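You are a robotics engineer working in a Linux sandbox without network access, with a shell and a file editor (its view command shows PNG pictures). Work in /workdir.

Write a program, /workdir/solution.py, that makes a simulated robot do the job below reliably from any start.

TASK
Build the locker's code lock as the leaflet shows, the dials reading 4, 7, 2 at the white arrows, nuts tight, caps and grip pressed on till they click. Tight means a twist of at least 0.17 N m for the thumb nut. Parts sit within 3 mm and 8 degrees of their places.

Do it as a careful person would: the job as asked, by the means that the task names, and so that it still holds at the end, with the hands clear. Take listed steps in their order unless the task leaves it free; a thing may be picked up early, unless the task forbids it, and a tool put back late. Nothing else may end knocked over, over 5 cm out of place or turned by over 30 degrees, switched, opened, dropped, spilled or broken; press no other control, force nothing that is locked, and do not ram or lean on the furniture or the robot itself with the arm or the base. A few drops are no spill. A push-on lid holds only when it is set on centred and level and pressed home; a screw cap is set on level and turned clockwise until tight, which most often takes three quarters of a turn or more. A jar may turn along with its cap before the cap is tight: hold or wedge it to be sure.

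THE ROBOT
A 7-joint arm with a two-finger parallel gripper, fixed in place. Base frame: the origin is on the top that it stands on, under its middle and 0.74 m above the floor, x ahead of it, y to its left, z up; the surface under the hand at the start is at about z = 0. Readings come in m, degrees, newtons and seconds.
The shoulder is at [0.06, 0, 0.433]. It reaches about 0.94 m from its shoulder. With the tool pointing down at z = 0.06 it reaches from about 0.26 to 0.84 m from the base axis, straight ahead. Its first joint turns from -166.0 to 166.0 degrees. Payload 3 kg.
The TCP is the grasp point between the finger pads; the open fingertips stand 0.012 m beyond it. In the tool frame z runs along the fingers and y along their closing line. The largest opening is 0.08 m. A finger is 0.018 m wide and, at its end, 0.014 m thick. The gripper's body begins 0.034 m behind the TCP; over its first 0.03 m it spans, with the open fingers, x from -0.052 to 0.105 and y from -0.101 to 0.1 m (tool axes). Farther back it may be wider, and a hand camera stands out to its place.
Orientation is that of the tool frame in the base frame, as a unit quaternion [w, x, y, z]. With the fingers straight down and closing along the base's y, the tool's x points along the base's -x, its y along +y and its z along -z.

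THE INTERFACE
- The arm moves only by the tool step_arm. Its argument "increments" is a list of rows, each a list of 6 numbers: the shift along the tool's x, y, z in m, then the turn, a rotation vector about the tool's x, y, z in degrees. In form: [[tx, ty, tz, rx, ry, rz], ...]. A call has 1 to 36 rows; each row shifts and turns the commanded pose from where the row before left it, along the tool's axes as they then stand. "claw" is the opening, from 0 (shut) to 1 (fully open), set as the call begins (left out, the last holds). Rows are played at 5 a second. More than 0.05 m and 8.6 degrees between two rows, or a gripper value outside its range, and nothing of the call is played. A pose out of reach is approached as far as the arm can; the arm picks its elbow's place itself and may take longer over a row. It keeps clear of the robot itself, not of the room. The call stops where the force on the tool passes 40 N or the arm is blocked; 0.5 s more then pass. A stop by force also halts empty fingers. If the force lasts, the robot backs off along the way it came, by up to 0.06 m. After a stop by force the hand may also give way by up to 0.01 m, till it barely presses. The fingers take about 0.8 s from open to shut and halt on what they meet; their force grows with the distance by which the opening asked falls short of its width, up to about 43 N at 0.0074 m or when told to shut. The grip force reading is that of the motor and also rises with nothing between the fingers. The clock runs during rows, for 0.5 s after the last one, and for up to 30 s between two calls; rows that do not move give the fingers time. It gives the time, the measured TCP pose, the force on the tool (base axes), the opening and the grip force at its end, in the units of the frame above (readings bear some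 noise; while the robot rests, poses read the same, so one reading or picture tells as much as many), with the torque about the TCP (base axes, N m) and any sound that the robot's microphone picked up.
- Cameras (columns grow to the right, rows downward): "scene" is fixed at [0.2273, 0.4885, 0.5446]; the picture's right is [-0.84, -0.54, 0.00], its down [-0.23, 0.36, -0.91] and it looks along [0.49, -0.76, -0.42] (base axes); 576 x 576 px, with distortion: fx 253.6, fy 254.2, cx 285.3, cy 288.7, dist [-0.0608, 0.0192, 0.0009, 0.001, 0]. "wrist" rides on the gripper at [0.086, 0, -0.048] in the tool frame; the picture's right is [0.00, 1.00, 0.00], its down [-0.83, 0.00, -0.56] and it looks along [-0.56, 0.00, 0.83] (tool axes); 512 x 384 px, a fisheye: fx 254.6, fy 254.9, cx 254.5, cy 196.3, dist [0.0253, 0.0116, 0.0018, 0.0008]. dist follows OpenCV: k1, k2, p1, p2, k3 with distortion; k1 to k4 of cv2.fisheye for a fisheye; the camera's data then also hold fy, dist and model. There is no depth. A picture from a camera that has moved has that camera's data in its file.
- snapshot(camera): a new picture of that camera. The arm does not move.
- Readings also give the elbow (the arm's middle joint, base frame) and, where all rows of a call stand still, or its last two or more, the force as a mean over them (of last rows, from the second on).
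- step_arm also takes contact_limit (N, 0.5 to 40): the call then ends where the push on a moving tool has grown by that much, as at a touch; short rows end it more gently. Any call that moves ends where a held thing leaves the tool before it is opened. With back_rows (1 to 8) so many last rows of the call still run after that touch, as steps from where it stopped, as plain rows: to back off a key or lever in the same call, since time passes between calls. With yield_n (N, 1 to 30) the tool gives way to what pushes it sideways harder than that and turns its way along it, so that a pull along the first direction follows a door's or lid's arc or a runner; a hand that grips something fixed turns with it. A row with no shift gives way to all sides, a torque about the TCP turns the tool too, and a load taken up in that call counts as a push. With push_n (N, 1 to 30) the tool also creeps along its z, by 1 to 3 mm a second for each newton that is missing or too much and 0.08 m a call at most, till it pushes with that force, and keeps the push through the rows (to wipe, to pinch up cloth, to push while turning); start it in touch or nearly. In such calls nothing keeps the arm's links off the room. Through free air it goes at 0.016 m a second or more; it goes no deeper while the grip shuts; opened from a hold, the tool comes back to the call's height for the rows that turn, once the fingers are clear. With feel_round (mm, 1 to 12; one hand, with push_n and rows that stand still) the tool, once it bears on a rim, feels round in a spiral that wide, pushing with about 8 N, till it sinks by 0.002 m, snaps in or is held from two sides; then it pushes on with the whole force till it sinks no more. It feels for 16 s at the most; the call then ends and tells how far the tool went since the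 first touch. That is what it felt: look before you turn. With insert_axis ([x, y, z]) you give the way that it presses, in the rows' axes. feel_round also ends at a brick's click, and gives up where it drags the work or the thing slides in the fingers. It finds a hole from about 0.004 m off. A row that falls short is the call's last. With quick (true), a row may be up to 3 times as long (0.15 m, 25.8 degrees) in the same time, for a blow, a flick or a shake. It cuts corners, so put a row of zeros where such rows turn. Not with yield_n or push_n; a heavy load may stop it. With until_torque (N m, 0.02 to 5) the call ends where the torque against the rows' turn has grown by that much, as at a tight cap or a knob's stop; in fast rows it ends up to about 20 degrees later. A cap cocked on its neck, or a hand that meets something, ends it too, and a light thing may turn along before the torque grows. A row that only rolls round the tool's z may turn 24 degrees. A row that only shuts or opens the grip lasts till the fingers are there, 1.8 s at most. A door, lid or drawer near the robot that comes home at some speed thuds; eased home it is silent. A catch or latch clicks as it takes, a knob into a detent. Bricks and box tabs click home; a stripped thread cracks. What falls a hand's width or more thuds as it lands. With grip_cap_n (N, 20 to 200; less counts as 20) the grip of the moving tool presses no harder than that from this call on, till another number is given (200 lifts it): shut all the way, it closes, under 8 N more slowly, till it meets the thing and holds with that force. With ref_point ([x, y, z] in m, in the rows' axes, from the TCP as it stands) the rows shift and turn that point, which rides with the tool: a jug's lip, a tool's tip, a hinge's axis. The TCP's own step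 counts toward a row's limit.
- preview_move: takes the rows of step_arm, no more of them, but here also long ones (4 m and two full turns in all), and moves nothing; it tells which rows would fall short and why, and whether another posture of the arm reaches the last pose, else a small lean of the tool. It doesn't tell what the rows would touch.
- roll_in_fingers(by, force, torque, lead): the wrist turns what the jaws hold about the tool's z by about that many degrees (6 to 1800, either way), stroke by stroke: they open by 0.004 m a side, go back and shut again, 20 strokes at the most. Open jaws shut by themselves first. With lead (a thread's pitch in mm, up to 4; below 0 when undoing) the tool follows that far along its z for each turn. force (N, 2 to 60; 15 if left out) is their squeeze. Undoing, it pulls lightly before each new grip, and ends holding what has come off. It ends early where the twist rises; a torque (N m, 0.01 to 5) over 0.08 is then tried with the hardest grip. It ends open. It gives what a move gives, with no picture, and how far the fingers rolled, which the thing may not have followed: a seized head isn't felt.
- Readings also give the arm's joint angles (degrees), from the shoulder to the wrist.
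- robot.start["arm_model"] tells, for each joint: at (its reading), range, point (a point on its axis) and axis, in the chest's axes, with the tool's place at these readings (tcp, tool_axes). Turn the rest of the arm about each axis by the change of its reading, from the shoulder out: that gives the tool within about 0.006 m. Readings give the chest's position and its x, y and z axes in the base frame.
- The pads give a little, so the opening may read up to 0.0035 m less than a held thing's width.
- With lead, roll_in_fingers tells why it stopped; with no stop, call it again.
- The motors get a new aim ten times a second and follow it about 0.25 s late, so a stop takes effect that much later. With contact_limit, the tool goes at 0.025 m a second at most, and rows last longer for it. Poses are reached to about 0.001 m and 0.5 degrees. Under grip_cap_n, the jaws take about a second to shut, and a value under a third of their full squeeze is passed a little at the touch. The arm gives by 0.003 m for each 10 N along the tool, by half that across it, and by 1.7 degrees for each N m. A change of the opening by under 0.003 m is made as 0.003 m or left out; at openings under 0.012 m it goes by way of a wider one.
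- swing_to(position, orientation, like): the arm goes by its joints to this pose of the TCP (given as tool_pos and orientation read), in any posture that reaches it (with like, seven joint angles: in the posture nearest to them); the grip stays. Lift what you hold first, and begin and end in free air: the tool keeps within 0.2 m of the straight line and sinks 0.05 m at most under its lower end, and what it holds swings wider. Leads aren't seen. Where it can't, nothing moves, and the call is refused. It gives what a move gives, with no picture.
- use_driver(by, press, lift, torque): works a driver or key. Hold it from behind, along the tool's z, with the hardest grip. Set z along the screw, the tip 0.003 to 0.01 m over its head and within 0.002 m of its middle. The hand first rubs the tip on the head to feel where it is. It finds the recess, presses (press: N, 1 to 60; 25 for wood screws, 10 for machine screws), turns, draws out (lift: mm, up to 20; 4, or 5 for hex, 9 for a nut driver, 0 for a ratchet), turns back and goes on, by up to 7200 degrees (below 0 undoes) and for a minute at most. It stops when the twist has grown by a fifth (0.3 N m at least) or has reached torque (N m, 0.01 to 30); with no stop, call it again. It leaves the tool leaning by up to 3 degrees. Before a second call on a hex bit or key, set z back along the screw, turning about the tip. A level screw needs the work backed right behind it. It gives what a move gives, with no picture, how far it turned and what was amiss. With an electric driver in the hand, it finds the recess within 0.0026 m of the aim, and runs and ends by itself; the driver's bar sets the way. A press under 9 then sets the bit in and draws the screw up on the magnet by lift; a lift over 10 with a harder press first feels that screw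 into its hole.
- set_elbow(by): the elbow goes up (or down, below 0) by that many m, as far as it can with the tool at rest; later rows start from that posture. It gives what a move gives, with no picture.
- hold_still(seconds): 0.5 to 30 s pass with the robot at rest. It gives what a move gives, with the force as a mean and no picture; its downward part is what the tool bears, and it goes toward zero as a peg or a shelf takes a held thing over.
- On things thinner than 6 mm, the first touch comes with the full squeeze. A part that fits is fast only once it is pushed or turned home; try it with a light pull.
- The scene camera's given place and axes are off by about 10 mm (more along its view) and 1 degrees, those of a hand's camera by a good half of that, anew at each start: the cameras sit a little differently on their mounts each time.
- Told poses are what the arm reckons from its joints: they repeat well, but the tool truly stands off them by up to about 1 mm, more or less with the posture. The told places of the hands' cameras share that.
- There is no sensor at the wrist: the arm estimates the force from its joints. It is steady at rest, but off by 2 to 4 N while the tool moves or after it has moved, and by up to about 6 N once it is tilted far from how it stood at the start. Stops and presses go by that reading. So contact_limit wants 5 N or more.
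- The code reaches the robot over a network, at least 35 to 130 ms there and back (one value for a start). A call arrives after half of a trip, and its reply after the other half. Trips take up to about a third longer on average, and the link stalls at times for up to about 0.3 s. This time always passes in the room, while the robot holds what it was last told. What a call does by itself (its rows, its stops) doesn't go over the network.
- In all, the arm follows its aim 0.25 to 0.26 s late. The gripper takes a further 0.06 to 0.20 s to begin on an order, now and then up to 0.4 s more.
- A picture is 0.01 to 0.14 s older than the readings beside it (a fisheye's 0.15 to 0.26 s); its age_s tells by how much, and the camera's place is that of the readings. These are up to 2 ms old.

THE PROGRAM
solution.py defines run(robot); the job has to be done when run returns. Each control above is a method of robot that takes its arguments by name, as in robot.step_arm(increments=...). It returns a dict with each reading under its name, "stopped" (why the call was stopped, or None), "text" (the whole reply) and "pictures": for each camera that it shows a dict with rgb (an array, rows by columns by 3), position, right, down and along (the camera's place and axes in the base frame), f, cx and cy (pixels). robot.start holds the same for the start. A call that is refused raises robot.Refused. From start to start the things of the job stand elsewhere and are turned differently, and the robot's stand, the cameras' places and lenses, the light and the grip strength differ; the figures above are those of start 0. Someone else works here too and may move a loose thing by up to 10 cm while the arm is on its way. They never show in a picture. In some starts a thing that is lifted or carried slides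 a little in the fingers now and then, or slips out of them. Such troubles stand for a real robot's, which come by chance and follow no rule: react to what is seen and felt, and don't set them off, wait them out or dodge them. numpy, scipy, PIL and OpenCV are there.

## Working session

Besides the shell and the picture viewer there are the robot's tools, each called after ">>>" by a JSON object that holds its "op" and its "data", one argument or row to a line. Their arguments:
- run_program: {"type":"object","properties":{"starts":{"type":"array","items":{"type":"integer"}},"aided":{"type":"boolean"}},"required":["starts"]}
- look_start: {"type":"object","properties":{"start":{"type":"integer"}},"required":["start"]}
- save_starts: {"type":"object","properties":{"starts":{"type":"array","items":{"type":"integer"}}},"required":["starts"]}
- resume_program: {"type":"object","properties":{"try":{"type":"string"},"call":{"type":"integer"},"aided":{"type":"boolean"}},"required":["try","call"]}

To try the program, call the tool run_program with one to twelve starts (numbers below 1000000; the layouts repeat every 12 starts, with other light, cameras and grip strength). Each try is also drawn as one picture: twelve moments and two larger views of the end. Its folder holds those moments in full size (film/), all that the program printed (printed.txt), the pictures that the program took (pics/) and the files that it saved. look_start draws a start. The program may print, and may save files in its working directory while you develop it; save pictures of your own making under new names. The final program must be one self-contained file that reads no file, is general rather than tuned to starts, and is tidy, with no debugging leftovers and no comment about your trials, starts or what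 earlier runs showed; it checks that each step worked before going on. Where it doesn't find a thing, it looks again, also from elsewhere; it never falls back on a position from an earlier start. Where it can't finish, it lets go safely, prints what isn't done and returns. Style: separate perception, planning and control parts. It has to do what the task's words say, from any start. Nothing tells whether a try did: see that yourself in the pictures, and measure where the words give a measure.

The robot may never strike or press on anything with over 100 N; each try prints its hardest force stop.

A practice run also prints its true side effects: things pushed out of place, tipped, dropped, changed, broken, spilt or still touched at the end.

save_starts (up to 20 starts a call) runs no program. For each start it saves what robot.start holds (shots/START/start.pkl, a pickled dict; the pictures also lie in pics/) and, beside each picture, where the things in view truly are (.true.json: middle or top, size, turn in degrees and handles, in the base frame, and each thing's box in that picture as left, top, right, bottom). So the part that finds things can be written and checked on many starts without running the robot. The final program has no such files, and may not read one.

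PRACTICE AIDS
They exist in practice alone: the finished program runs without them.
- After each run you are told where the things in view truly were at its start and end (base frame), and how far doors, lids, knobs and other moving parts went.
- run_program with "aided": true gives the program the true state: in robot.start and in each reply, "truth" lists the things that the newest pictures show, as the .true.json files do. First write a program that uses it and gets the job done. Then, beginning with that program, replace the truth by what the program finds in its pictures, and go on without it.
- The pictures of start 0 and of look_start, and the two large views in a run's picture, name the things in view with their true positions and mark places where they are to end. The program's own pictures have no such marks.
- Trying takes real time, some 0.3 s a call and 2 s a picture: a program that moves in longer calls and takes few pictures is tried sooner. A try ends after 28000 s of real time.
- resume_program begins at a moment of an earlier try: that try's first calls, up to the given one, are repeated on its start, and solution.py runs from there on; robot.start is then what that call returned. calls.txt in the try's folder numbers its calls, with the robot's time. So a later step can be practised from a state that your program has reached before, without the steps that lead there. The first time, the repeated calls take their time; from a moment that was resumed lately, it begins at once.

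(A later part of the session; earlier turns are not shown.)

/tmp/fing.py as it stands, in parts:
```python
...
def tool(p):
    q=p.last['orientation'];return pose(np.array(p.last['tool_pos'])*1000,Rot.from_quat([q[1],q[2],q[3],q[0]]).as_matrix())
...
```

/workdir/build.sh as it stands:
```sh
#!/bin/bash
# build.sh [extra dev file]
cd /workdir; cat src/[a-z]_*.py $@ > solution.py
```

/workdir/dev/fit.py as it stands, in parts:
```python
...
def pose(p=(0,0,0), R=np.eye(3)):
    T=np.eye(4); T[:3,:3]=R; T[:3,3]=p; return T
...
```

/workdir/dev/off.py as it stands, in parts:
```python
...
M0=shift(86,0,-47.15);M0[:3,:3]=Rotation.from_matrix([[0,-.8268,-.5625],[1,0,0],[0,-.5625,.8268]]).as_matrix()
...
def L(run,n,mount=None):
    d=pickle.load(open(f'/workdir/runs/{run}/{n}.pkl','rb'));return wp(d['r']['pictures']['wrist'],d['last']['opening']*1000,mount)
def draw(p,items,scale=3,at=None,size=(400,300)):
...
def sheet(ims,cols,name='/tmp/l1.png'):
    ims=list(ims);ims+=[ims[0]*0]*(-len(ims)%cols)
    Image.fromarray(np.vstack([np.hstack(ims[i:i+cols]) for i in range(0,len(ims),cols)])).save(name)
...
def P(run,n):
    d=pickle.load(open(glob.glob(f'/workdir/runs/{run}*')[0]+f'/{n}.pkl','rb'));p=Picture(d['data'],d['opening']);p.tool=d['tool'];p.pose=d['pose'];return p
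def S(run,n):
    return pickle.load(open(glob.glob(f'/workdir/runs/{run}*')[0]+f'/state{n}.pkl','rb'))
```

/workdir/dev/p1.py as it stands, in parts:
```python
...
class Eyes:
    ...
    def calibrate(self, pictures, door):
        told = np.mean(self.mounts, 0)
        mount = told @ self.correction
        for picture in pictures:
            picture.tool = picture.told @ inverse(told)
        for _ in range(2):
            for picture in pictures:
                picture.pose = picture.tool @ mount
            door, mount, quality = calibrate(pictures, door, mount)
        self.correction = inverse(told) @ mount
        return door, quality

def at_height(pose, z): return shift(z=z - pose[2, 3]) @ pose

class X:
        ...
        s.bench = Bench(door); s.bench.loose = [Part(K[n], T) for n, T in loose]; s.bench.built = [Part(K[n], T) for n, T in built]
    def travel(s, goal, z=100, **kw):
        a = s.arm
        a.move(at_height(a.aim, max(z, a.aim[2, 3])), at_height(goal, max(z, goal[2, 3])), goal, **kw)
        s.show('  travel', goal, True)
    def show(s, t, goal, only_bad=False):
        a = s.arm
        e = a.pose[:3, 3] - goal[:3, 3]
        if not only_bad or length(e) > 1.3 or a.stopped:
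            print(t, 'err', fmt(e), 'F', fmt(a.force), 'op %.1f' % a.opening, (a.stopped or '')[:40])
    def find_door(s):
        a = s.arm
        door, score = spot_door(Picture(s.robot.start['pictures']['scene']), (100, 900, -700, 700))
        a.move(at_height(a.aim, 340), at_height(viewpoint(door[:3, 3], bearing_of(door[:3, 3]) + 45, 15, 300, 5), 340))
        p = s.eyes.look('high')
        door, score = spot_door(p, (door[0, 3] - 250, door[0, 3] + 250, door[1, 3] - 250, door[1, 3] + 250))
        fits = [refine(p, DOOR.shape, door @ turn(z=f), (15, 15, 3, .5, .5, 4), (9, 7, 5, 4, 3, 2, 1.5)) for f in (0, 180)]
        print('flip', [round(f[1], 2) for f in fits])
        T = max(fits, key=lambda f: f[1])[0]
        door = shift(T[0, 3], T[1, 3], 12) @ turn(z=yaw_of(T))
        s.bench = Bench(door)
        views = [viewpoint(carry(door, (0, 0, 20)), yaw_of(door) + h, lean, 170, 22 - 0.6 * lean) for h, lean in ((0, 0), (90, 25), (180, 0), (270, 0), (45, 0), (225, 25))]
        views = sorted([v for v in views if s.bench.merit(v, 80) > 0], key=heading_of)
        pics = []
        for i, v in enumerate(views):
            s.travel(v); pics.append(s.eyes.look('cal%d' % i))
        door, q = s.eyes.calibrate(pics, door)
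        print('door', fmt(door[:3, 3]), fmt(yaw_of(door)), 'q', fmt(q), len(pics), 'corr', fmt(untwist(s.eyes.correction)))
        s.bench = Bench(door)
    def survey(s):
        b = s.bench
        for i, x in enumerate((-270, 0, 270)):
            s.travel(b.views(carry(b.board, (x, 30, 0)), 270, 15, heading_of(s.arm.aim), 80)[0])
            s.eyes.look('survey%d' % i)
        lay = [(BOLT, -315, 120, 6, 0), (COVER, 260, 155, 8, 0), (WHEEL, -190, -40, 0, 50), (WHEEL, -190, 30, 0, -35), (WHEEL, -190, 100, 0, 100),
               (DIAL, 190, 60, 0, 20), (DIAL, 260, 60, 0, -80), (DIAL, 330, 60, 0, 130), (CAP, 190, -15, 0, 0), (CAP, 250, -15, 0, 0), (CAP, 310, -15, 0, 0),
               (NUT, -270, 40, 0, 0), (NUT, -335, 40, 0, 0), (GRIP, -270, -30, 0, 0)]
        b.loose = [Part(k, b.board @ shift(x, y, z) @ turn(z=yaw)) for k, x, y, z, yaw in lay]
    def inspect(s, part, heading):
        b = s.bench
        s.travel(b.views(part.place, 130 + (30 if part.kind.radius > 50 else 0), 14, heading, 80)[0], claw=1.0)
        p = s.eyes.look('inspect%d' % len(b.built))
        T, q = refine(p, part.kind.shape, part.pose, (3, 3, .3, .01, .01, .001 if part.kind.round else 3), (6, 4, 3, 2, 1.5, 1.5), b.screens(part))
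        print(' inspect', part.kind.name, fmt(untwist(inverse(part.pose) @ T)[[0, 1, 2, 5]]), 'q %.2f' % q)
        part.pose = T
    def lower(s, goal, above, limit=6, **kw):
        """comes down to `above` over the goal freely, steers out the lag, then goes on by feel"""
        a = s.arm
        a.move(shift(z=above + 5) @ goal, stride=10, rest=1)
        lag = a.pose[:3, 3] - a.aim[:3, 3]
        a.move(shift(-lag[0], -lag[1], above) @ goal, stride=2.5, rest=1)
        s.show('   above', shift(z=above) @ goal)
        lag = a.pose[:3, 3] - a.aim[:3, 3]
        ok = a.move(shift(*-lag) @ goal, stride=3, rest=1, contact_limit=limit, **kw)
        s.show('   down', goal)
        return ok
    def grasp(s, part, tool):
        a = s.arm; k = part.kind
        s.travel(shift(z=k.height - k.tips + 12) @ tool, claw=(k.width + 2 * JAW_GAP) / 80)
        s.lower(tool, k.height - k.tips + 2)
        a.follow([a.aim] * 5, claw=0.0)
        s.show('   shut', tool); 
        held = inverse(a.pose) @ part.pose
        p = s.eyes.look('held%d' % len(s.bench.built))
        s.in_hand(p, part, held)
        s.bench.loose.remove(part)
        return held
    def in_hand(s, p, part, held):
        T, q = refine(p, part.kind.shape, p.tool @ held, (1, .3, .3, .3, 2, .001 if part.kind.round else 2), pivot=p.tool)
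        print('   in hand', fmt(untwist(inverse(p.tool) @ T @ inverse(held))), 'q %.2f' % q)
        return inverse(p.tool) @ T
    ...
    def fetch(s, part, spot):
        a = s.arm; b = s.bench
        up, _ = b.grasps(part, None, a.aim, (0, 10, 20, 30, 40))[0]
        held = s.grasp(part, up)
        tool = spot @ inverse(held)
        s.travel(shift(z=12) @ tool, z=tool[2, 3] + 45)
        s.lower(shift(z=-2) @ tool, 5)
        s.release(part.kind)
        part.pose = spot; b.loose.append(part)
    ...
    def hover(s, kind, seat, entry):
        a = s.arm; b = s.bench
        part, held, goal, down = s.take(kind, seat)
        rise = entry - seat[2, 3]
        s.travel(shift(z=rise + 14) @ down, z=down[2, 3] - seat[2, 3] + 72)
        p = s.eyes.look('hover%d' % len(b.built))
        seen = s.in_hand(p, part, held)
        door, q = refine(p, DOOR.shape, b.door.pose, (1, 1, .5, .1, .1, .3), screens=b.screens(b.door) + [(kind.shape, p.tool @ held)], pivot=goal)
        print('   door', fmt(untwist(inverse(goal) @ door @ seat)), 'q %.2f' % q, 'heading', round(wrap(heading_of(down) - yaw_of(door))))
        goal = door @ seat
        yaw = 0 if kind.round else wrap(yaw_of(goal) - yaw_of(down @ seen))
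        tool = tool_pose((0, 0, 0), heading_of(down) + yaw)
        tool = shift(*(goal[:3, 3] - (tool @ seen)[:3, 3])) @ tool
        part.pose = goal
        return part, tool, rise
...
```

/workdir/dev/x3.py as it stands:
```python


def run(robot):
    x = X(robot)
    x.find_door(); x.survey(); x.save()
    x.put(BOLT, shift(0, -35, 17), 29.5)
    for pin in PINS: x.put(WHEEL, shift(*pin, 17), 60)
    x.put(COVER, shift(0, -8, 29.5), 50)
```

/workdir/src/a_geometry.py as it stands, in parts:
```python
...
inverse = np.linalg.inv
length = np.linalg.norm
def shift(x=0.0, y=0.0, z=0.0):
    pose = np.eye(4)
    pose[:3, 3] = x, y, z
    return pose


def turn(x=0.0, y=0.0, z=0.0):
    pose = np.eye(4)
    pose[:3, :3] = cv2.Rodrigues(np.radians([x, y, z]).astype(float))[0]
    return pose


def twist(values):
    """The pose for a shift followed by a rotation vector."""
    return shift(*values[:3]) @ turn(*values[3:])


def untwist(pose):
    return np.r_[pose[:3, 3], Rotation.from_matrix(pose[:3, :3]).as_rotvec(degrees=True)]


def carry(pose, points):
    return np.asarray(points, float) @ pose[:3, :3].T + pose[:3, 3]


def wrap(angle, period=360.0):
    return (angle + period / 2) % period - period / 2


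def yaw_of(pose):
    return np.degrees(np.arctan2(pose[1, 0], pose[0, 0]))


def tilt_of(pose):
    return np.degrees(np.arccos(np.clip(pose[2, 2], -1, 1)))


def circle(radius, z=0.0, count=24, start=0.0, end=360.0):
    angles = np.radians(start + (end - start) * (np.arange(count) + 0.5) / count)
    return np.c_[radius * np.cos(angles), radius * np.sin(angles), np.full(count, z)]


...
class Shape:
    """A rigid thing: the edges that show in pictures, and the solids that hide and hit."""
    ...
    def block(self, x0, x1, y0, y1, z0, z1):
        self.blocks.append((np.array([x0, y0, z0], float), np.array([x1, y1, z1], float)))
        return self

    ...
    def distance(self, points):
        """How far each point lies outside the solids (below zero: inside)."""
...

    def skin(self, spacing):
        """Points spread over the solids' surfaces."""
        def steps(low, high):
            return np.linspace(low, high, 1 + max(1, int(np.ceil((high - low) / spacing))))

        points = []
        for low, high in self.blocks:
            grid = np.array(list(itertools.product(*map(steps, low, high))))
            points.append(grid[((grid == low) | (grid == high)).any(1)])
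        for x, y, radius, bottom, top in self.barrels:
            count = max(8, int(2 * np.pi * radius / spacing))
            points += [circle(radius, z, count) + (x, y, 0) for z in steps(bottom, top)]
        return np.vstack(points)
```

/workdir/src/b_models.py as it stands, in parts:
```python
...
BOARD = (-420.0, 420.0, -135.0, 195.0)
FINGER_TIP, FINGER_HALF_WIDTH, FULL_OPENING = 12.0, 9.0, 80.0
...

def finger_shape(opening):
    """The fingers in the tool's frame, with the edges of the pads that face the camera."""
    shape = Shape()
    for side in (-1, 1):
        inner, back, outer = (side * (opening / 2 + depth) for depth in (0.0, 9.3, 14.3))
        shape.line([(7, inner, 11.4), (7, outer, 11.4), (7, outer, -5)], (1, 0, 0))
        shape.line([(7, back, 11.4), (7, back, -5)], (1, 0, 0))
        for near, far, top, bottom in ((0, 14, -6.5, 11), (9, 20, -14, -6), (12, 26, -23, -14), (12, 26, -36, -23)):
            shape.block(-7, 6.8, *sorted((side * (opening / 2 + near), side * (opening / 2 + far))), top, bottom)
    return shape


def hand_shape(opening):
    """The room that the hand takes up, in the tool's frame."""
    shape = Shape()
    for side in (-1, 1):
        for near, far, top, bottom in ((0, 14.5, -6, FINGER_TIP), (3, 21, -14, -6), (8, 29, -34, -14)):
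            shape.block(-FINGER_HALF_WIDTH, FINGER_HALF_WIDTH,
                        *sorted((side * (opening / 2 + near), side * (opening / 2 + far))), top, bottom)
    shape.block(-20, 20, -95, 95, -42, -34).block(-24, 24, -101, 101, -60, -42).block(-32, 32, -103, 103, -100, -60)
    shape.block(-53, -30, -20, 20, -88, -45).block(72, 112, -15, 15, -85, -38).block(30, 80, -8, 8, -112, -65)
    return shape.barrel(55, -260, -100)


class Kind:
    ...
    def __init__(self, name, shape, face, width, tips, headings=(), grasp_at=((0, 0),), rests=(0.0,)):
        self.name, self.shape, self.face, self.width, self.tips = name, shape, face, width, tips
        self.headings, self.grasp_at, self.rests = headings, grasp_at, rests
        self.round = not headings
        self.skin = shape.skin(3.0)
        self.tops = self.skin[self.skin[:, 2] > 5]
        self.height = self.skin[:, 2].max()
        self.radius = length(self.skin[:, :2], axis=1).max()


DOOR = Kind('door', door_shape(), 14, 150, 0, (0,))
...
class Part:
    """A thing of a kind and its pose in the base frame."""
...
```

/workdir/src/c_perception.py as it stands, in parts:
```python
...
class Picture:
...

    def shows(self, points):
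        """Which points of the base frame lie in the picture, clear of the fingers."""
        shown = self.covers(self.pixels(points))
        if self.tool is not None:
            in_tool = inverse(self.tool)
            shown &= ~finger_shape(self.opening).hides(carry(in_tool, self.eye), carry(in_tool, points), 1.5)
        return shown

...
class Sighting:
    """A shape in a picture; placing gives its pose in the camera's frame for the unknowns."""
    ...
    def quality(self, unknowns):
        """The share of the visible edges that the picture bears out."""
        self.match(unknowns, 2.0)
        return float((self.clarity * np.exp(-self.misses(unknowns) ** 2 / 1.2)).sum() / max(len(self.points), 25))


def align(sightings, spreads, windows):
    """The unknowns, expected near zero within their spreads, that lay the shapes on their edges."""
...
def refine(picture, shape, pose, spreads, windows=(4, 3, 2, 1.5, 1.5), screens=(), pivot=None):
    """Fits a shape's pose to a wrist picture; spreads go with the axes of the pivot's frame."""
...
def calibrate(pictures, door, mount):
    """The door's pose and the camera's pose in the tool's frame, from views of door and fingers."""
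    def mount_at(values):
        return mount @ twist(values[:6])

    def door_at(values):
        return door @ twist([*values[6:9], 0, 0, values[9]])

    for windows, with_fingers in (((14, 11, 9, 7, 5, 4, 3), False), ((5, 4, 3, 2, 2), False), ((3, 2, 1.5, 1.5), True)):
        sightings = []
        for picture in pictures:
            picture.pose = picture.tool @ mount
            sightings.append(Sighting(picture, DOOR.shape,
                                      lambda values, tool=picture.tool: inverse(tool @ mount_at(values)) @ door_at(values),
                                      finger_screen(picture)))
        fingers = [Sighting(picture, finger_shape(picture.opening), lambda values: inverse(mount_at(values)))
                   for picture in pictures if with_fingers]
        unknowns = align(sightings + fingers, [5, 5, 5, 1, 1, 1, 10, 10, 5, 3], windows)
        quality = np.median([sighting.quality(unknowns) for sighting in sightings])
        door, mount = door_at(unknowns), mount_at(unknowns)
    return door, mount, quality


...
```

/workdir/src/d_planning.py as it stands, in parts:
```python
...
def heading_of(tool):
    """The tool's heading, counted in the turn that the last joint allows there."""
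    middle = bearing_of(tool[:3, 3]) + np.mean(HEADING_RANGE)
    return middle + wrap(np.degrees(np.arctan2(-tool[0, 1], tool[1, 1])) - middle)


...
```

View /tmp/l1.png

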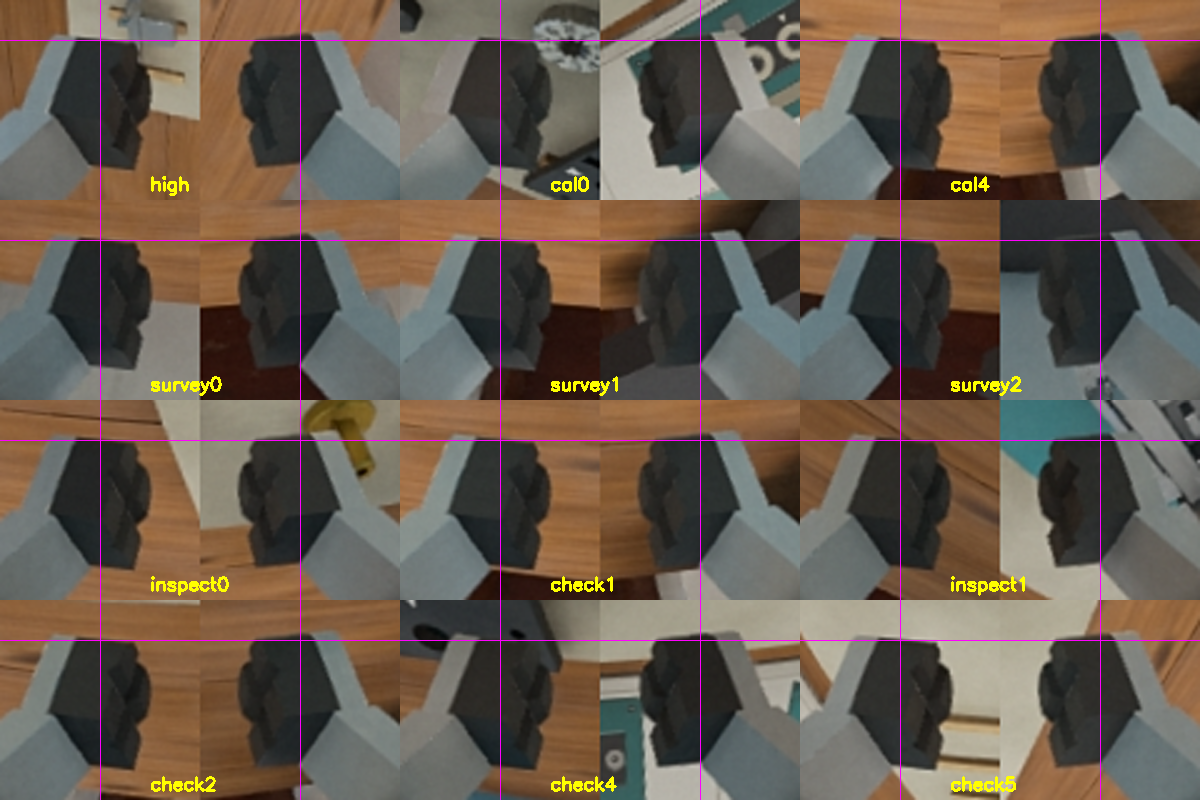

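```bash
cd /workdir && cat > /tmp/t.py <<'E'
exec(open('/workdir/dev/off.py').read())
m,c,door,loose,built=S('010',1)
names=['cal%d'%i for i in range(5)]+['survey0','survey1','survey2','inspect0','hover0','check1','inspect1','hover1','hover3','check4','hover4','check5']
for n in names:
    p=P('010',n);p.pose=p.told@c
    T=door
    for w in ((14,11,9,7,5,4),(4,3,2,1.5,1.5)): T,q=refine(p,DOOR.shape,T,(10,10,10,3,3,3),w)
    print(n,p.tool[:3,3],round(heading_of(p.tool)),round(tilt_of(-p.tool)),'door base',T[:3,3],round(q,2))
E
python3 /tmp/t.py; ls runs/010_start10/film
```

```text
cal0 [463.48  55.56 153.46] -89 0 door base [458.35  70.61  13.18] 0.9
cal1 [489.09  46.95 121.2 ] -44 25 door base [458.43  70.66  12.53] 0.92
cal2 [475.22  84.37 153.56] 45 0 door base [458.49  70.56  12.84] 0.92
cal3 [463.06 109.46 122.  ] 90 25 door base [458.88  70.87  12.91] 0.89
cal4 [450.56  84.56 153.46] 135 0 door base [458.15  70.25  12.77] 0.92
survey0 [660.92 250.1  234.05] 135 0 door base [456.05  70.94  14.58] 0.88
survey1 [470.6   58.12 233.49] 136 0 door base [458.19  71.07  13.43] 0.93
survey2 [ 295.25 -120.6   234.08] 136 0 door base [460.14  75.23  14.08] 0.91
inspect0 [748.47 253.68 128.48] 135 0 door base [455.4   75.06  15.91] 0.87
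hover0 [437.56  83.67  80.5 ] 135 0 door base [460.05  75.59  15.26] 0.86
check1 [410.62 115.46 129.86] 136 0 door base [459.15  75.49  14.37] 0.88
inspect1 [509.8  226.77  93.62] 185 0 door base [457.81  74.79  15.21] 0.92
hover1 [495.4  104.76 114.73] 136 0 door base [459.6   75.52  15.08] 0.89
hover3 [424.54  33.11 115.5 ] -45 0 door base [460.97  74.92  15.32] 0.85
check4 [446.65  10.62 133.14] -44 0 door base [460.98  75.12  15.69] 0.9
hover4 [467.39  90.22  89.29] 45 0 door base [455.09  69.7   14.75] 0.3
check5 [473.45  99.15 145.26] 45 0 door base [459.93  75.87  15.05] 0.53
00_0s.png
01_16s.png
02_39s.png
03_53s.png
04_64s.png
05_76s.png
06_95s.png
07_107s.png
08_120s.png
09_135s.png
10_161s.png
11_171s.png
```

View /workdir/runs/010_start10/film.png

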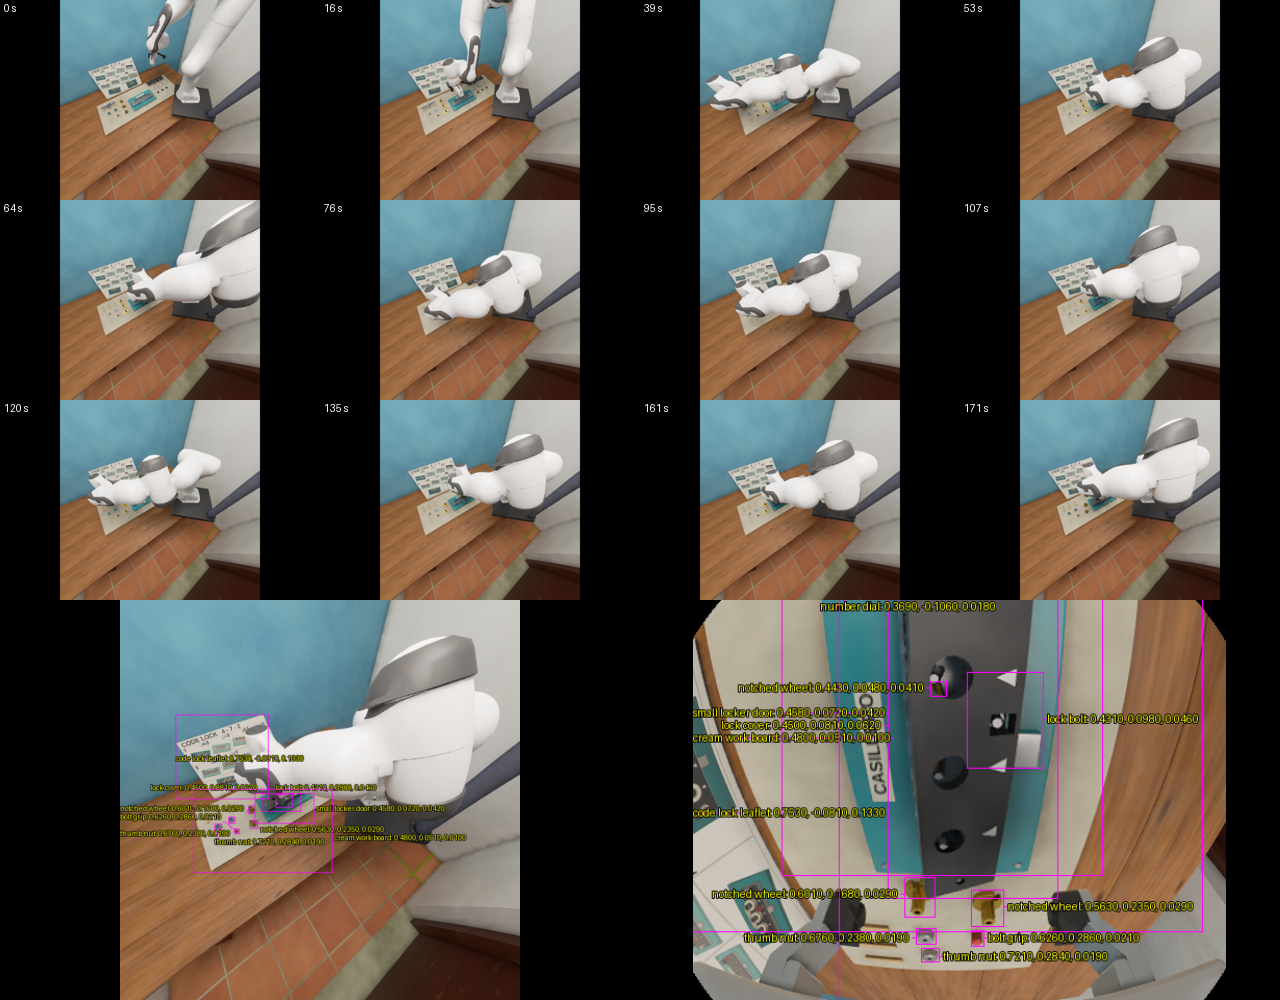

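```bash
cd /workdir
cat > /tmp/t.py <<'E'
exec(open('/workdir/dev/off.py').read())
from scipy.optimize import least_squares
m,c,door,loose,built=S('010',1)
told=np.mean(m,0);print(untwist(inverse(M0)@told))
names=['high']+['cal%d'%i for i in range(5)]+['survey0','survey1']
obs=[]
for n in names:
    p=P('010',n);p.pose=p.told@c
    T=door
    for w in ((14,11,9,7,5,4),(4,3,2,1.5,1.5)): T,q=refine(p,DOOR.shape,T,(10,10,10,3,3,3),w)
    obs.append((n,p.told,inverse(p.pose)@T))
def res(v):
    return np.concatenate([untwist(inverse(door@twist(v[6:]))@t@twist(v[:6])@D)*[1,1,1,2,2,2] for n,t,D in obs])
r=least_squares(res,np.zeros(12),loss='soft_l1',f_scale=.3);print(r.x)
for o,e in zip(obs,res(r.x).reshape(-1,6)):print(o[0],e/[1,1,1,2,2,2])
def fingerfit(pics,rot,sp):
    mount=told@twist([0,0,0,*rot])
    best=[]
    for z in (-9,-6,-3,0):
      for y in (-3,0,3):
        mo=mount@shift(0,y,z)
        s=[Sighting(p,finger_shape(p.opening),lambda v:inverse(mo@twist(v))) for p in pics]
        u=align(s,[5,5,5,sp,sp,sp],(5,4,3,2,1.5,1.5));best.append((np.mean([k.quality(u) for k in s]),untwist(inverse(told)@mo@twist(u))))
    best.sort(key=lambda b:-b[0]);print(best[0],best[3])
pics=[P('010',n) for n in names+['check1','check2','hover0','hover2','hover4','held1','held2','hover1']]
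fingerfit(pics,r.x[3:6],.01);fingerfit(pics,r.x[3:6],1)
pics=[L('005_start5',n) for n in ('door0','door1','door2','door3','door5','door7','claw50','claw25','claw0')]
told=M0;fingerfit(pics,(-.53,-.82,0),.01);fingerfit(pics,(-.53,-.82,0),1)
E
python3 /tmp/t.py
```

```text
[-0.04  0.01  0.03  0.03 -0.02  0.05]
[ 0.89 -2.33 -7.27 -0.12  0.26  0.06 -0.06 -0.24  0.02 -0.   -0.22  0.44]
high [-0.28 -0.75  1.33 -0.24  0.27 -0.13]
cal0 [ 0.1  -0.09  0.08 -0.21 -0.18 -0.02]
cal1 [-0.18 -0.12 -0.4  -0.2  -0.06  0.12]
cal2 [ 0.16  0.44 -0.31  0.05 -0.09 -0.04]
cal3 [-0.15  0.41 -0.04  0.12  0.04  0.  ]
cal4 [ 0.32  0.39 -0.37  0.08 -0.02  0.05]
survey0 [ 1.12 -0.01  0.12  0.07 -0.    0.11]
survey1 [-0.49 -0.41  0.41  0.12  0.17 -0.07]
(np.float64(0.7909243331040441), array([ 0.61, -2.33, -3.6 , -0.12,  0.26,  0.07])) (np.float64(0.7894074915388016), array([ 0.61, -2.34, -3.6 , -0.12,  0.26,  0.07]))
(np.float64(0.8501126840464068), array([ 1.61, -0.96, -4.28,  0.7 , -0.05,  0.5 ])) (np.float64(0.8494817118643961), array([ 1.61, -0.94, -4.28,  0.71, -0.05,  0.5 ]))
(np.float64(0.84928259858964), array([ 1.26,  0.76,  2.27, -0.53, -0.82,  0.  ])) (np.float64(0.6221012970855513), array([-1.21, -0.82, -2.17, -0.53, -0.82,  0.  ]))
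(np.float64(0.8568768297504371), array([ 1.26,  2.07,  1.65,  0.33, -0.82, -0.01])) (np.float64(0.6634683954998417), array([ 5.48,  1.32, -2.69,  0.73, -3.72,  1.02]))
```

```bash
cd /workdir && cat > /tmp/t.py <<'E'
exec(open('/workdir/dev/off.py').read())
ims=[]
def two(p,mount):
    p.tool=p.told@inverse(M0);p.pose=p.tool@mount
    return np.hstack([draw(p,[(finger_shape(p.opening),p.tool)],5,carry(p.tool,(7,s*(p.opening/2+7),3)),(250,300)) for s in (-1,1)])
for p,a,b in ((P('010','cal4'),[0.89,-2.33,-7.27,-.12,.26,.06],[.61,-2.33,-3.6,-.12,.26,.07]),(P('010','hover2'),[0.89,-2.33,-7.27,-.12,.26,.06],[.61,-2.33,-3.6,-.12,.26,.07]),(L('005_start5','door0'),[1.26,-.13,-.2,-.53,-.82,0],[1.26,.76,2.27,-.53,-.82,0])):
    ims+=[two(p,M0@twist(a)),two(p,M0@twist(b))]
sheet(ims,2)
E
python3 /tmp/t.py
```

```text
(no output)
```

View /tmp/l1.png

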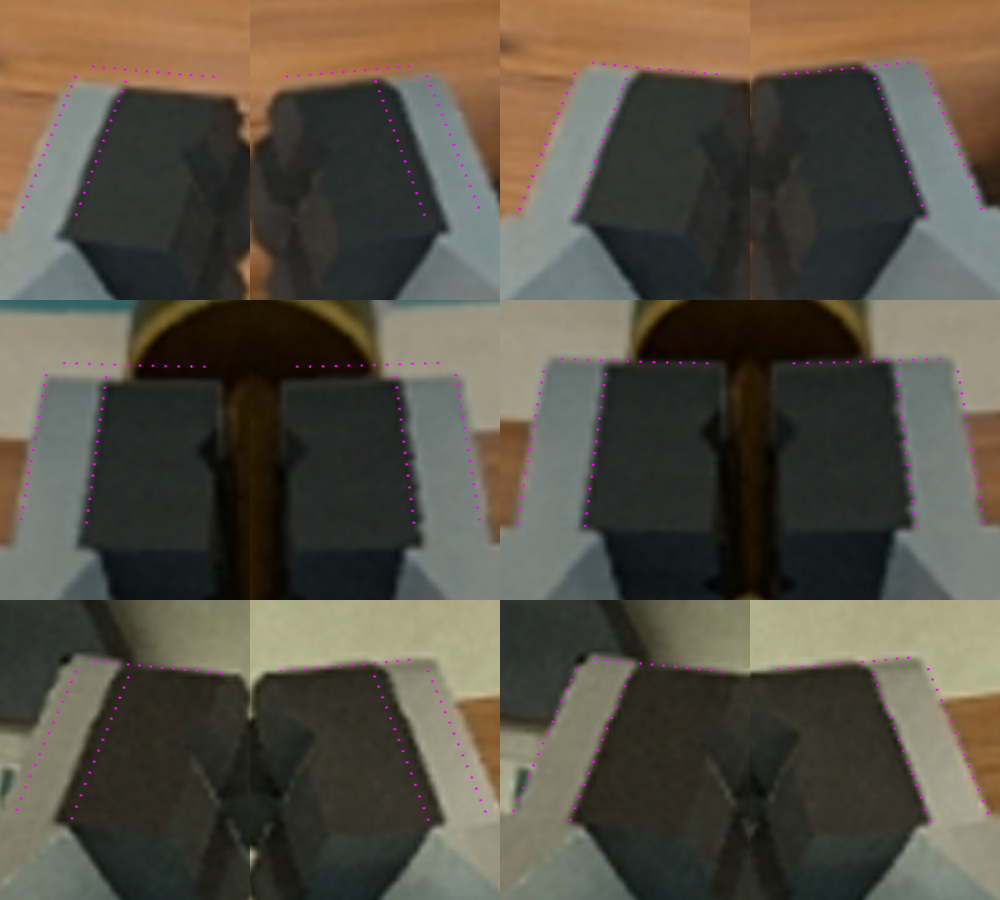

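```bash
cd /workdir && python3 - <<'E'
s=open('src/b_models.py').read()
a=s.index('def finger_shape'); b=s.index('def hand_shape')
s=s[:a]+'''def finger_shape(opening):
    """The fingers in the tool's frame, with the edges of the pads that face the camera."""
    shape = Shape()
    for side in (-1, 1):
        inner, back, outer = (side * (opening / 2 + depth) for depth in (0.0, 9.3, 14.3))
        shape.line([(9, inner, 9.4), (9, outer, 9.4), (9, outer, -6)], (1, 0, 0))
        shape.line([(9, back, 8), (9, back, -6)], (1, 0, 0))
        for near, far, top, bottom in ((0, 14, -8.5, 9.1), (9, 20, -16, -8), (12, 26, -36, -16)):
            shape.block(-9, 8.8, *sorted((side * (opening / 2 + near), side * (opening / 2 + far))), top, bottom)
    return shape


'''+s[b:]
s=s.replace('''        self.skin = shape.skin(3.0)
        self.tops = self.skin[self.skin[:, 2] > 5]
        self.height = self.skin[:, 2].max()
        self.radius = length(self.skin[:, :2], axis=1).max()
''','''        self.tops = shape.tops(4.0)
        self.height = self.tops[:, 2].max()
        self.radius = length(self.tops[:, :2], axis=1).max()
''')
open('src/b_models.py','w').write(s)

s=open('src/a_geometry.py').read()
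a=s.index('    def skin')
s=s[:a]+'''    def tops(self, spacing):
        """Points along the upper edges of the solids, and more thinly over their upper faces."""
        def steps(low, high, step):
            return np.linspace(low, high, 1 + int(np.ceil((high - low) / step)))

        points = [circle(radius * share, top, max(8, int(6 * radius * share / spacing))) + (x, y, 0)
                  for x, y, radius, _, top in self.barrels for share in (1.0, 0.5)]
        for (x0, y0, _), (x1, y1, top) in self.blocks:
            for xs, ys in ((steps(x0, x1, spacing), (y0, y1)), ((x0, x1), steps(y0, y1, spacing)),
                           (steps(x0, x1, 3 * spacing), steps(y0, y1, 3 * spacing))):
                points.append(list(itertools.product(xs, ys, [top])))
        return np.vstack(points)

    def corners(self):
        return np.array([corner for low, high in self.blocks for corner in itertools.product(*zip(low, high))])


'''
open('src/a_geometry.py','w').write(s)

s=open('src/c_perception.py').read()
s=s.replace("(((14, 11, 9, 7, 5, 4, 3), False), ((5, 4, 3, 2, 2), False), ((3, 2, 1.5, 1.5), True))","(((14, 11, 9, 7, 5, 4, 3), False), ((6, 5, 4, 3), True), ((3, 2, 1.5, 1.5), True))")
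open('src/c_perception.py','w').write(s)
E
cat > src/d_planning.py <<'E'
# ============================================================================ planning

SHOULDER = np.array([60.0, 0.0, 433.0])
WRIST_BEHIND, WRIST_ASIDE = 207.0, 88.0
STRETCH_RANGE = (218.0, 716.0)
HEADING_RANGE = (-108.0, 198.0)
CAMERA_AT = (86.0, 0.0, -48.0)
PLINTH = Shape().block(-250, 145, -145, 228, 0, 105)
LEAFLET_SIDE = Shape().block(-900, 900, 0, 300, -500, 0)
LEAFLET_SIDE_AT = shift(y=BOARD[3] + 33) @ turn(x=65)
JAW_GAP = 5.0


def tool_pose(place, heading, lean=0.0):
    """The tool with its camera looking along the heading, leaning so that the camera rises."""
    return shift(*place) @ turn(z=heading) @ turn(y=lean) @ np.diag([-1.0, 1.0, -1.0, 1.0])


def at_height(tool, height):
    return shift(z=height - tool[2, 3]) @ tool


def lean_of(tool):
    return 180 - tilt_of(tool)


def viewpoint(target, heading, lean, height, slant):
    """The tool's pose from which the camera sees the target from a height, slant off the vertical."""
    eye = carry(shift(*target) @ turn(z=heading), (-height * np.tan(np.radians(slant)), 0, height))
    return tool_pose(eye - carry(tool_pose((0, 0, 0), heading, lean), CAMERA_AT), heading, lean)


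def bearing_of(place):
    return np.degrees(np.arctan2(place[1] - SHOULDER[1], place[0] - SHOULDER[0]))


def distance_out(place):
    return length(place[:2] - SHOULDER[:2])


def heading_of(tool):
    """The tool's heading, counted in the turn that the last joint allows there."""
    middle = bearing_of(tool[:3, 3]) + np.mean(HEADING_RANGE)
    return middle + wrap(np.degrees(np.arctan2(-tool[0, 1], tool[1, 1])) - middle)


def ease_of(tool):
    """One well within the arm's reach and the last joint's range, below zero outside them."""
    flange = carry(tool, (0, 0, -WRIST_BEHIND)) - SHOULDER
    along = flange @ tool[:3, 2]
    stretch = np.hypot(along, np.sqrt(flange @ flange - along ** 2) - WRIST_ASIDE)
    heading = heading_of(tool) - bearing_of(tool[:3, 3])
    return min(1.0, (STRETCH_RANGE[1] - stretch) / 25, (stretch - STRETCH_RANGE[0]) / 40,
               (heading - HEADING_RANGE[0]) / 25, (HEADING_RANGE[1] - heading) / 15,
               (distance_out(tool[:3, 3]) - (165 if heading > 150 else 212)) / 20)


def path(corners, stride, swing=8.0):
    """Tool poses along straight lines through the corners, without the first."""
    poses = []
    for ends in zip(corners[:-1], corners[1:]):
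        places = np.array([tool[:3, 3] for tool in ends])
        headings = np.array([heading_of(tool) for tool in ends])
        leans = np.array([untwist(inverse(tool_pose(tool[:3, 3], heading)) @ tool)[3:]
                          for tool, heading in zip(ends, headings)])
        angle = np.hypot(headings[1] - headings[0], length(leans[1] - leans[0]))
        count = max(1, int(np.ceil(max(length(places[1] - places[0]) / stride, angle / swing))))
        for share in np.arange(1, count + 1) / count:
            mix = np.array([1 - share, share])
            poses.append(tool_pose(mix @ places, mix @ headings) @ turn(*(mix @ leans)))
    return poses


def upper_hull(heights):
    """The indices of the corners of a string that is drawn tight over the heights."""
    corners = [0]
    while corners[-1] < len(heights) - 1:
        ahead = np.arange(corners[-1] + 1, len(heights))
        slopes = (heights[ahead] - heights[corners[-1]]) / (ahead - corners[-1])
        corners.append(ahead[np.flatnonzero(slopes > slopes.max() - 1e-6)[-1]])
    return corners


def holds(kind, leans):
    """The tool's poses, in a part's frame, in which it can hold the part."""
    for lean, place, heading in itertools.product(leans, kind.grasp_at, kind.headings or (0,)):
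        sine, cosine = np.sin(np.radians(lean)), np.cos(np.radians(lean))
        height = kind.tips + FINGER_TIP * cosine + FINGER_HALF_WIDTH * abs(sine)
        yield shift(*place) @ turn(z=heading) @ tool_pose((7 * sine, 0, height), 0, lean)


def alike(kind, pose):
    """The poses in which a part lies just as it does in this one."""
    return [pose @ turn(z=yaw) for yaw in (range(0, 360, 15) if kind.round else (0,))]


def best_first(rated):
    return [item for merit, item in sorted(rated, key=lambda pair: -pair[0]) if np.isfinite(merit)]


class Bench:
    """What is known of the work place: the door, the parts built onto it and the loose ones."""

    def __init__(self, door):
        self.board = door
        self.door = Part(DOOR, door)
        self.built = []
        self.loose = []

    def things(self, skip=None):
        return [thing for thing in (self.door, *self.built, *self.loose) if thing is not skip]

    def screens(self, skip=None):
        return [(thing.kind.shape, thing.pose) for thing in self.things(skip)]

    def tops(self, skip=None):
        return np.vstack([carry(thing.pose, thing.kind.tops) for thing in self.things(skip)])

    def merit(self, tool, hand, tops):
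        """How good a pose is for the hand among the things' tops; minus infinity if it won't do."""
        ease = ease_of(tool)
        if ease < 0:
            return -np.inf
        corners = carry(tool, hand.corners())
        near = tops[(length(tops[:, :2] - tool[:2, 3], axis=1) < 150) & (tops[:, 2] > corners[:, 2].min() - 12)]
        gap = min(hand.distance(carry(inverse(tool), near)).min(initial=12), PLINTH.distance(corners).min(),
                  LEAFLET_SIDE.distance(carry(inverse(self.board @ LEAFLET_SIDE_AT), corners)).min())
        return ease + gap / 6 if gap > 0.3 else -np.inf

    def grasps(self, part, goal, heading, leans=(0,)):
        """Pairs of tool poses that take the part up and set it at the goal, the best first."""
        hand, tops = hand_shape(part.kind.width + 2 * JAW_GAP), self.tops(part)

        def options(pose, hold, lift):
            tools = [turned @ hold for turned in alike(part.kind, pose)]
            return [(self.merit(tool, hand, tops) - abs(heading_of(tool) - heading) / 900, tool)
                    for tool in tools if ease_of(shift(z=lift) @ tool) >= 0]

        plans = []
        for hold in holds(part.kind, leans):
            endings = [(0, None)] if goal is None else options(goal, hold, 30)
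            ending, down = max(endings, key=lambda pair: pair[0], default=(-np.inf, None))
            if np.isfinite(ending):
                plans += [(merit + ending - lean_of(hold) / 40, (up, down)) for merit, up in options(part.pose, hold, 20)]
        return best_first(plans)

    def views(self, target, height, slants, heading):
        """Tool poses from which to look at the target; the first slant and the heading are preferred."""
        hand, tops, rated = hand_shape(FULL_OPENING), self.tops(), []
        for slant, lean, swing in itertools.product(slants, (0, 15, 30, 40), range(-180, 180, 20)):
            tool = viewpoint(target, heading + swing, lean, height + 0.6 * lean, slant - 0.6 * lean)
            rated.append((self.merit(tool, hand, tops) - (lean + slant) / 30 - abs(swing) / 200, tool))
        return best_first(rated)

    def route(self, start, goal, load=None):
        """The corners of a low way over all things; load holds a carried part's points in the tool's frame."""
        line = [start, *path([start, goal], 15.0)]
        tops = self.tops()
        body = hand_shape(FULL_OPENING).corners()
        body = body[body[:, 2] <= -34]
        tips = [(x, y, FINGER_TIP) for x in (-9, 9) for y in (-55, 55)]
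        heights = []
        for tool in line:
            apart = length(tops[:, :2] - tool[:2, 3], axis=1)
            needs = [tool[2, 3]]
            for points in (body, tips) if load is None else (body, tips, load):
                offsets = carry(tool, points) - tool[:3, 3]
                under = tops[apart < length(offsets[:, :2], axis=1).max() + 12, 2]
                needs.append(under.max(initial=self.board[2, 3]) + 8 - offsets[:, 2].min())
            heights.append(max(needs))
        return [at_height(line[index], heights[index]) for index in upper_hull(np.array(heights))] + [goal]
E
cat > src/e_arm.py <<'E'
# ============================================================================ control

class Arm:
    """Moves the tool through poses and keeps the latest readings."""

    def __init__(self, robot):
        self.robot = robot
        self.note(robot.start)

    def note(self, reply):
        w, x, y, z = reply['orientation']
        self.pose = shift(*(1000 * np.array(reply['tool_pos'])))
        self.pose[:3, :3] = Rotation.from_quat([x, y, z, w]).as_matrix()
        self.force = np.array(reply['wrist_force'], float)
        self.elbow = 1000 * np.array(reply['elbow'])
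        self.opening = 1000 * reply['opening']
        self.stopped = reply['stopped']
        self.text = reply['text']
        self.reply = reply

    def rows(self, poses):
        """The increments that lead from the tool's pose through the poses."""
        steps = [untwist(inverse(before) @ after) for before, after in zip([self.pose, *poses], poses)]
        return [[*(step[:3] / 1000).tolist(), *step[3:].tolist()] for step in steps]

    def follow(self, poses, **options):
        """Plays the poses, one a row. Tells whether the arm went through without a stop."""
        for first in range(0, len(poses), 36):
            self.note(self.robot.step_arm(increments=self.rows(poses[first:first + 36]), **options))
            if self.stopped:
                return False
        return True

    def move(self, *goals, stride=35.0, rest=1, **options):
        """Goes through the goals in straight lines, by at most stride a row."""
        return self.follow(path([self.pose, *goals], stride) + [goals[-1]] * rest, **options)

    def jaws(self, opening, **options):
        self.follow([self.pose] * 5, claw=min(opening / FULL_OPENING, 1.0), **options)
E
python3 - <<'E'
s=open('/workdir/dev/p1.py').read()
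s=s.replace("def at_height(pose, z): return shift(z=z - pose[2, 3]) @ pose\n","")
s=s.replace('''        for _ in range(2):
            for picture in pictures:
                picture.pose = picture.tool @ mount
            door, mount, quality = calibrate(pictures, door, mount)
''','''        door, mount, quality = calibrate(pictures, door, mount)
''')
a=s.index('    def travel');b=s.index('    def show')
s=s[:a]+'''    def travel(s, goal, load=None, rest=4, **kw):
        a = s.arm
        a.move(*s.bench.route(a.pose, goal, load), rest=rest, **kw)
        s.show('  travel', goal, True)
        w = carry(a.pose, (0, 0, -207)) - SHOULDER; e = a.elbow - SHOULDER
        off = (w[0] * e[1] - w[1] * e[0]) / length(w[:2])
        if abs(off) > 80: print('  ELBOW', round(off), a.reply['joint angles'])
'''+s[b:]
s=s.replace('a.aim','a.pose').replace('s.arm.aim','s.arm.pose')
a=s.index('        views = [viewpoint');b=s.index('        pics = []')
s=s[:a]+'''        views = [s.bench.views(carry(door, (x, 0, 20)), 170, (22, 35), yaw_of(door) + h)[0] for x, h in ((-100, 90), (100, 90), (0, 180), (100, 270), (-100, 270), (0, 0))]
        views = sorted(views, key=heading_of)
'''+s[b:]
s=s.replace("270, 15, heading_of(s.arm.pose), 80)[0]","270, (15, 30, 40), heading_of(s.arm.pose))[0]")
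s=s.replace("130 + (30 if part.kind.radius > 50 else 0), 14, heading, 80)[0]","130 + (30 if part.kind.radius > 50 else 0), (14, 25), heading)[0]")
s=s.replace("150, 20, heading_of(s.arm.pose), 80)[0]","150, (20,), heading_of(s.arm.pose))[0]")
s=s.replace("(3, 3, .3, .01, .01,","(3, 3, .7, .01, .01,")
a=s.index('    def lower');b=s.index('    def grasp')
s=s[:a]+'''    def lower(s, goal, above, limit=6, **kw):
        a = s.arm
        a.move(shift(z=above + 4) @ goal, stride=10)
        a.move(shift(z=above) @ goal, stride=2.5)
        s.show('   above', shift(z=above) @ goal)
        ok = a.move(goal, stride=3, contact_limit=limit, **kw)
        s.show('   down', goal)
        return ok
'''+s[b:]
s=s.replace("s.travel(shift(z=k.height - k.tips + 12) @ tool, claw","s.travel(shift(z=k.height - k.tips + 10) @ tool, rest=0, claw")
s=s.replace("a.follow([a.pose] * 5, claw=0.0)","a.jaws(0)").replace("a.follow([a.pose] * 3, claw=(kind.width + 2 * 4) / 80)","a.jaws(kind.width + 8)")
s=s.replace("b.grasps(part, None, a.pose,","b.grasps(part, None, heading_of(a.pose),").replace("b.grasps(part, goal, a.pose)","b.grasps(part, goal, heading_of(a.pose))")
s=s.replace("s.travel(shift(z=12) @ tool, z=tool[2, 3] + 45)","s.travel(shift(z=12) @ tool, carry(held, part.kind.tops * (1, 1, 0)))")
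s=s.replace("s.travel(shift(z=rise + 14) @ down, z=down[2, 3] - seat[2, 3] + 72)","s.travel(shift(z=rise + 14) @ down, carry(held, kind.tops * (1, 1, 0)))")
s=s.replace("(1, 1, .5, .1, .1, .3), screens","(2, 2, 1.5, .2, .2, .4), (7, 5, 4, 3, 2, 1.5, 1.5), screens")
s=s.replace("(1, .3, .3, .3, 2,","(.5, .3, .8, .3, 2,")
open('/workdir/dev/p1.py','w').write(s)
E
./build.sh dev/p1.py dev/x3.py; python3 -c "import solution"; sed -i 's/tilt_of(-p.tool)/lean_of(p.tool)/' /tmp/t.py
```

```text
(no output)
```

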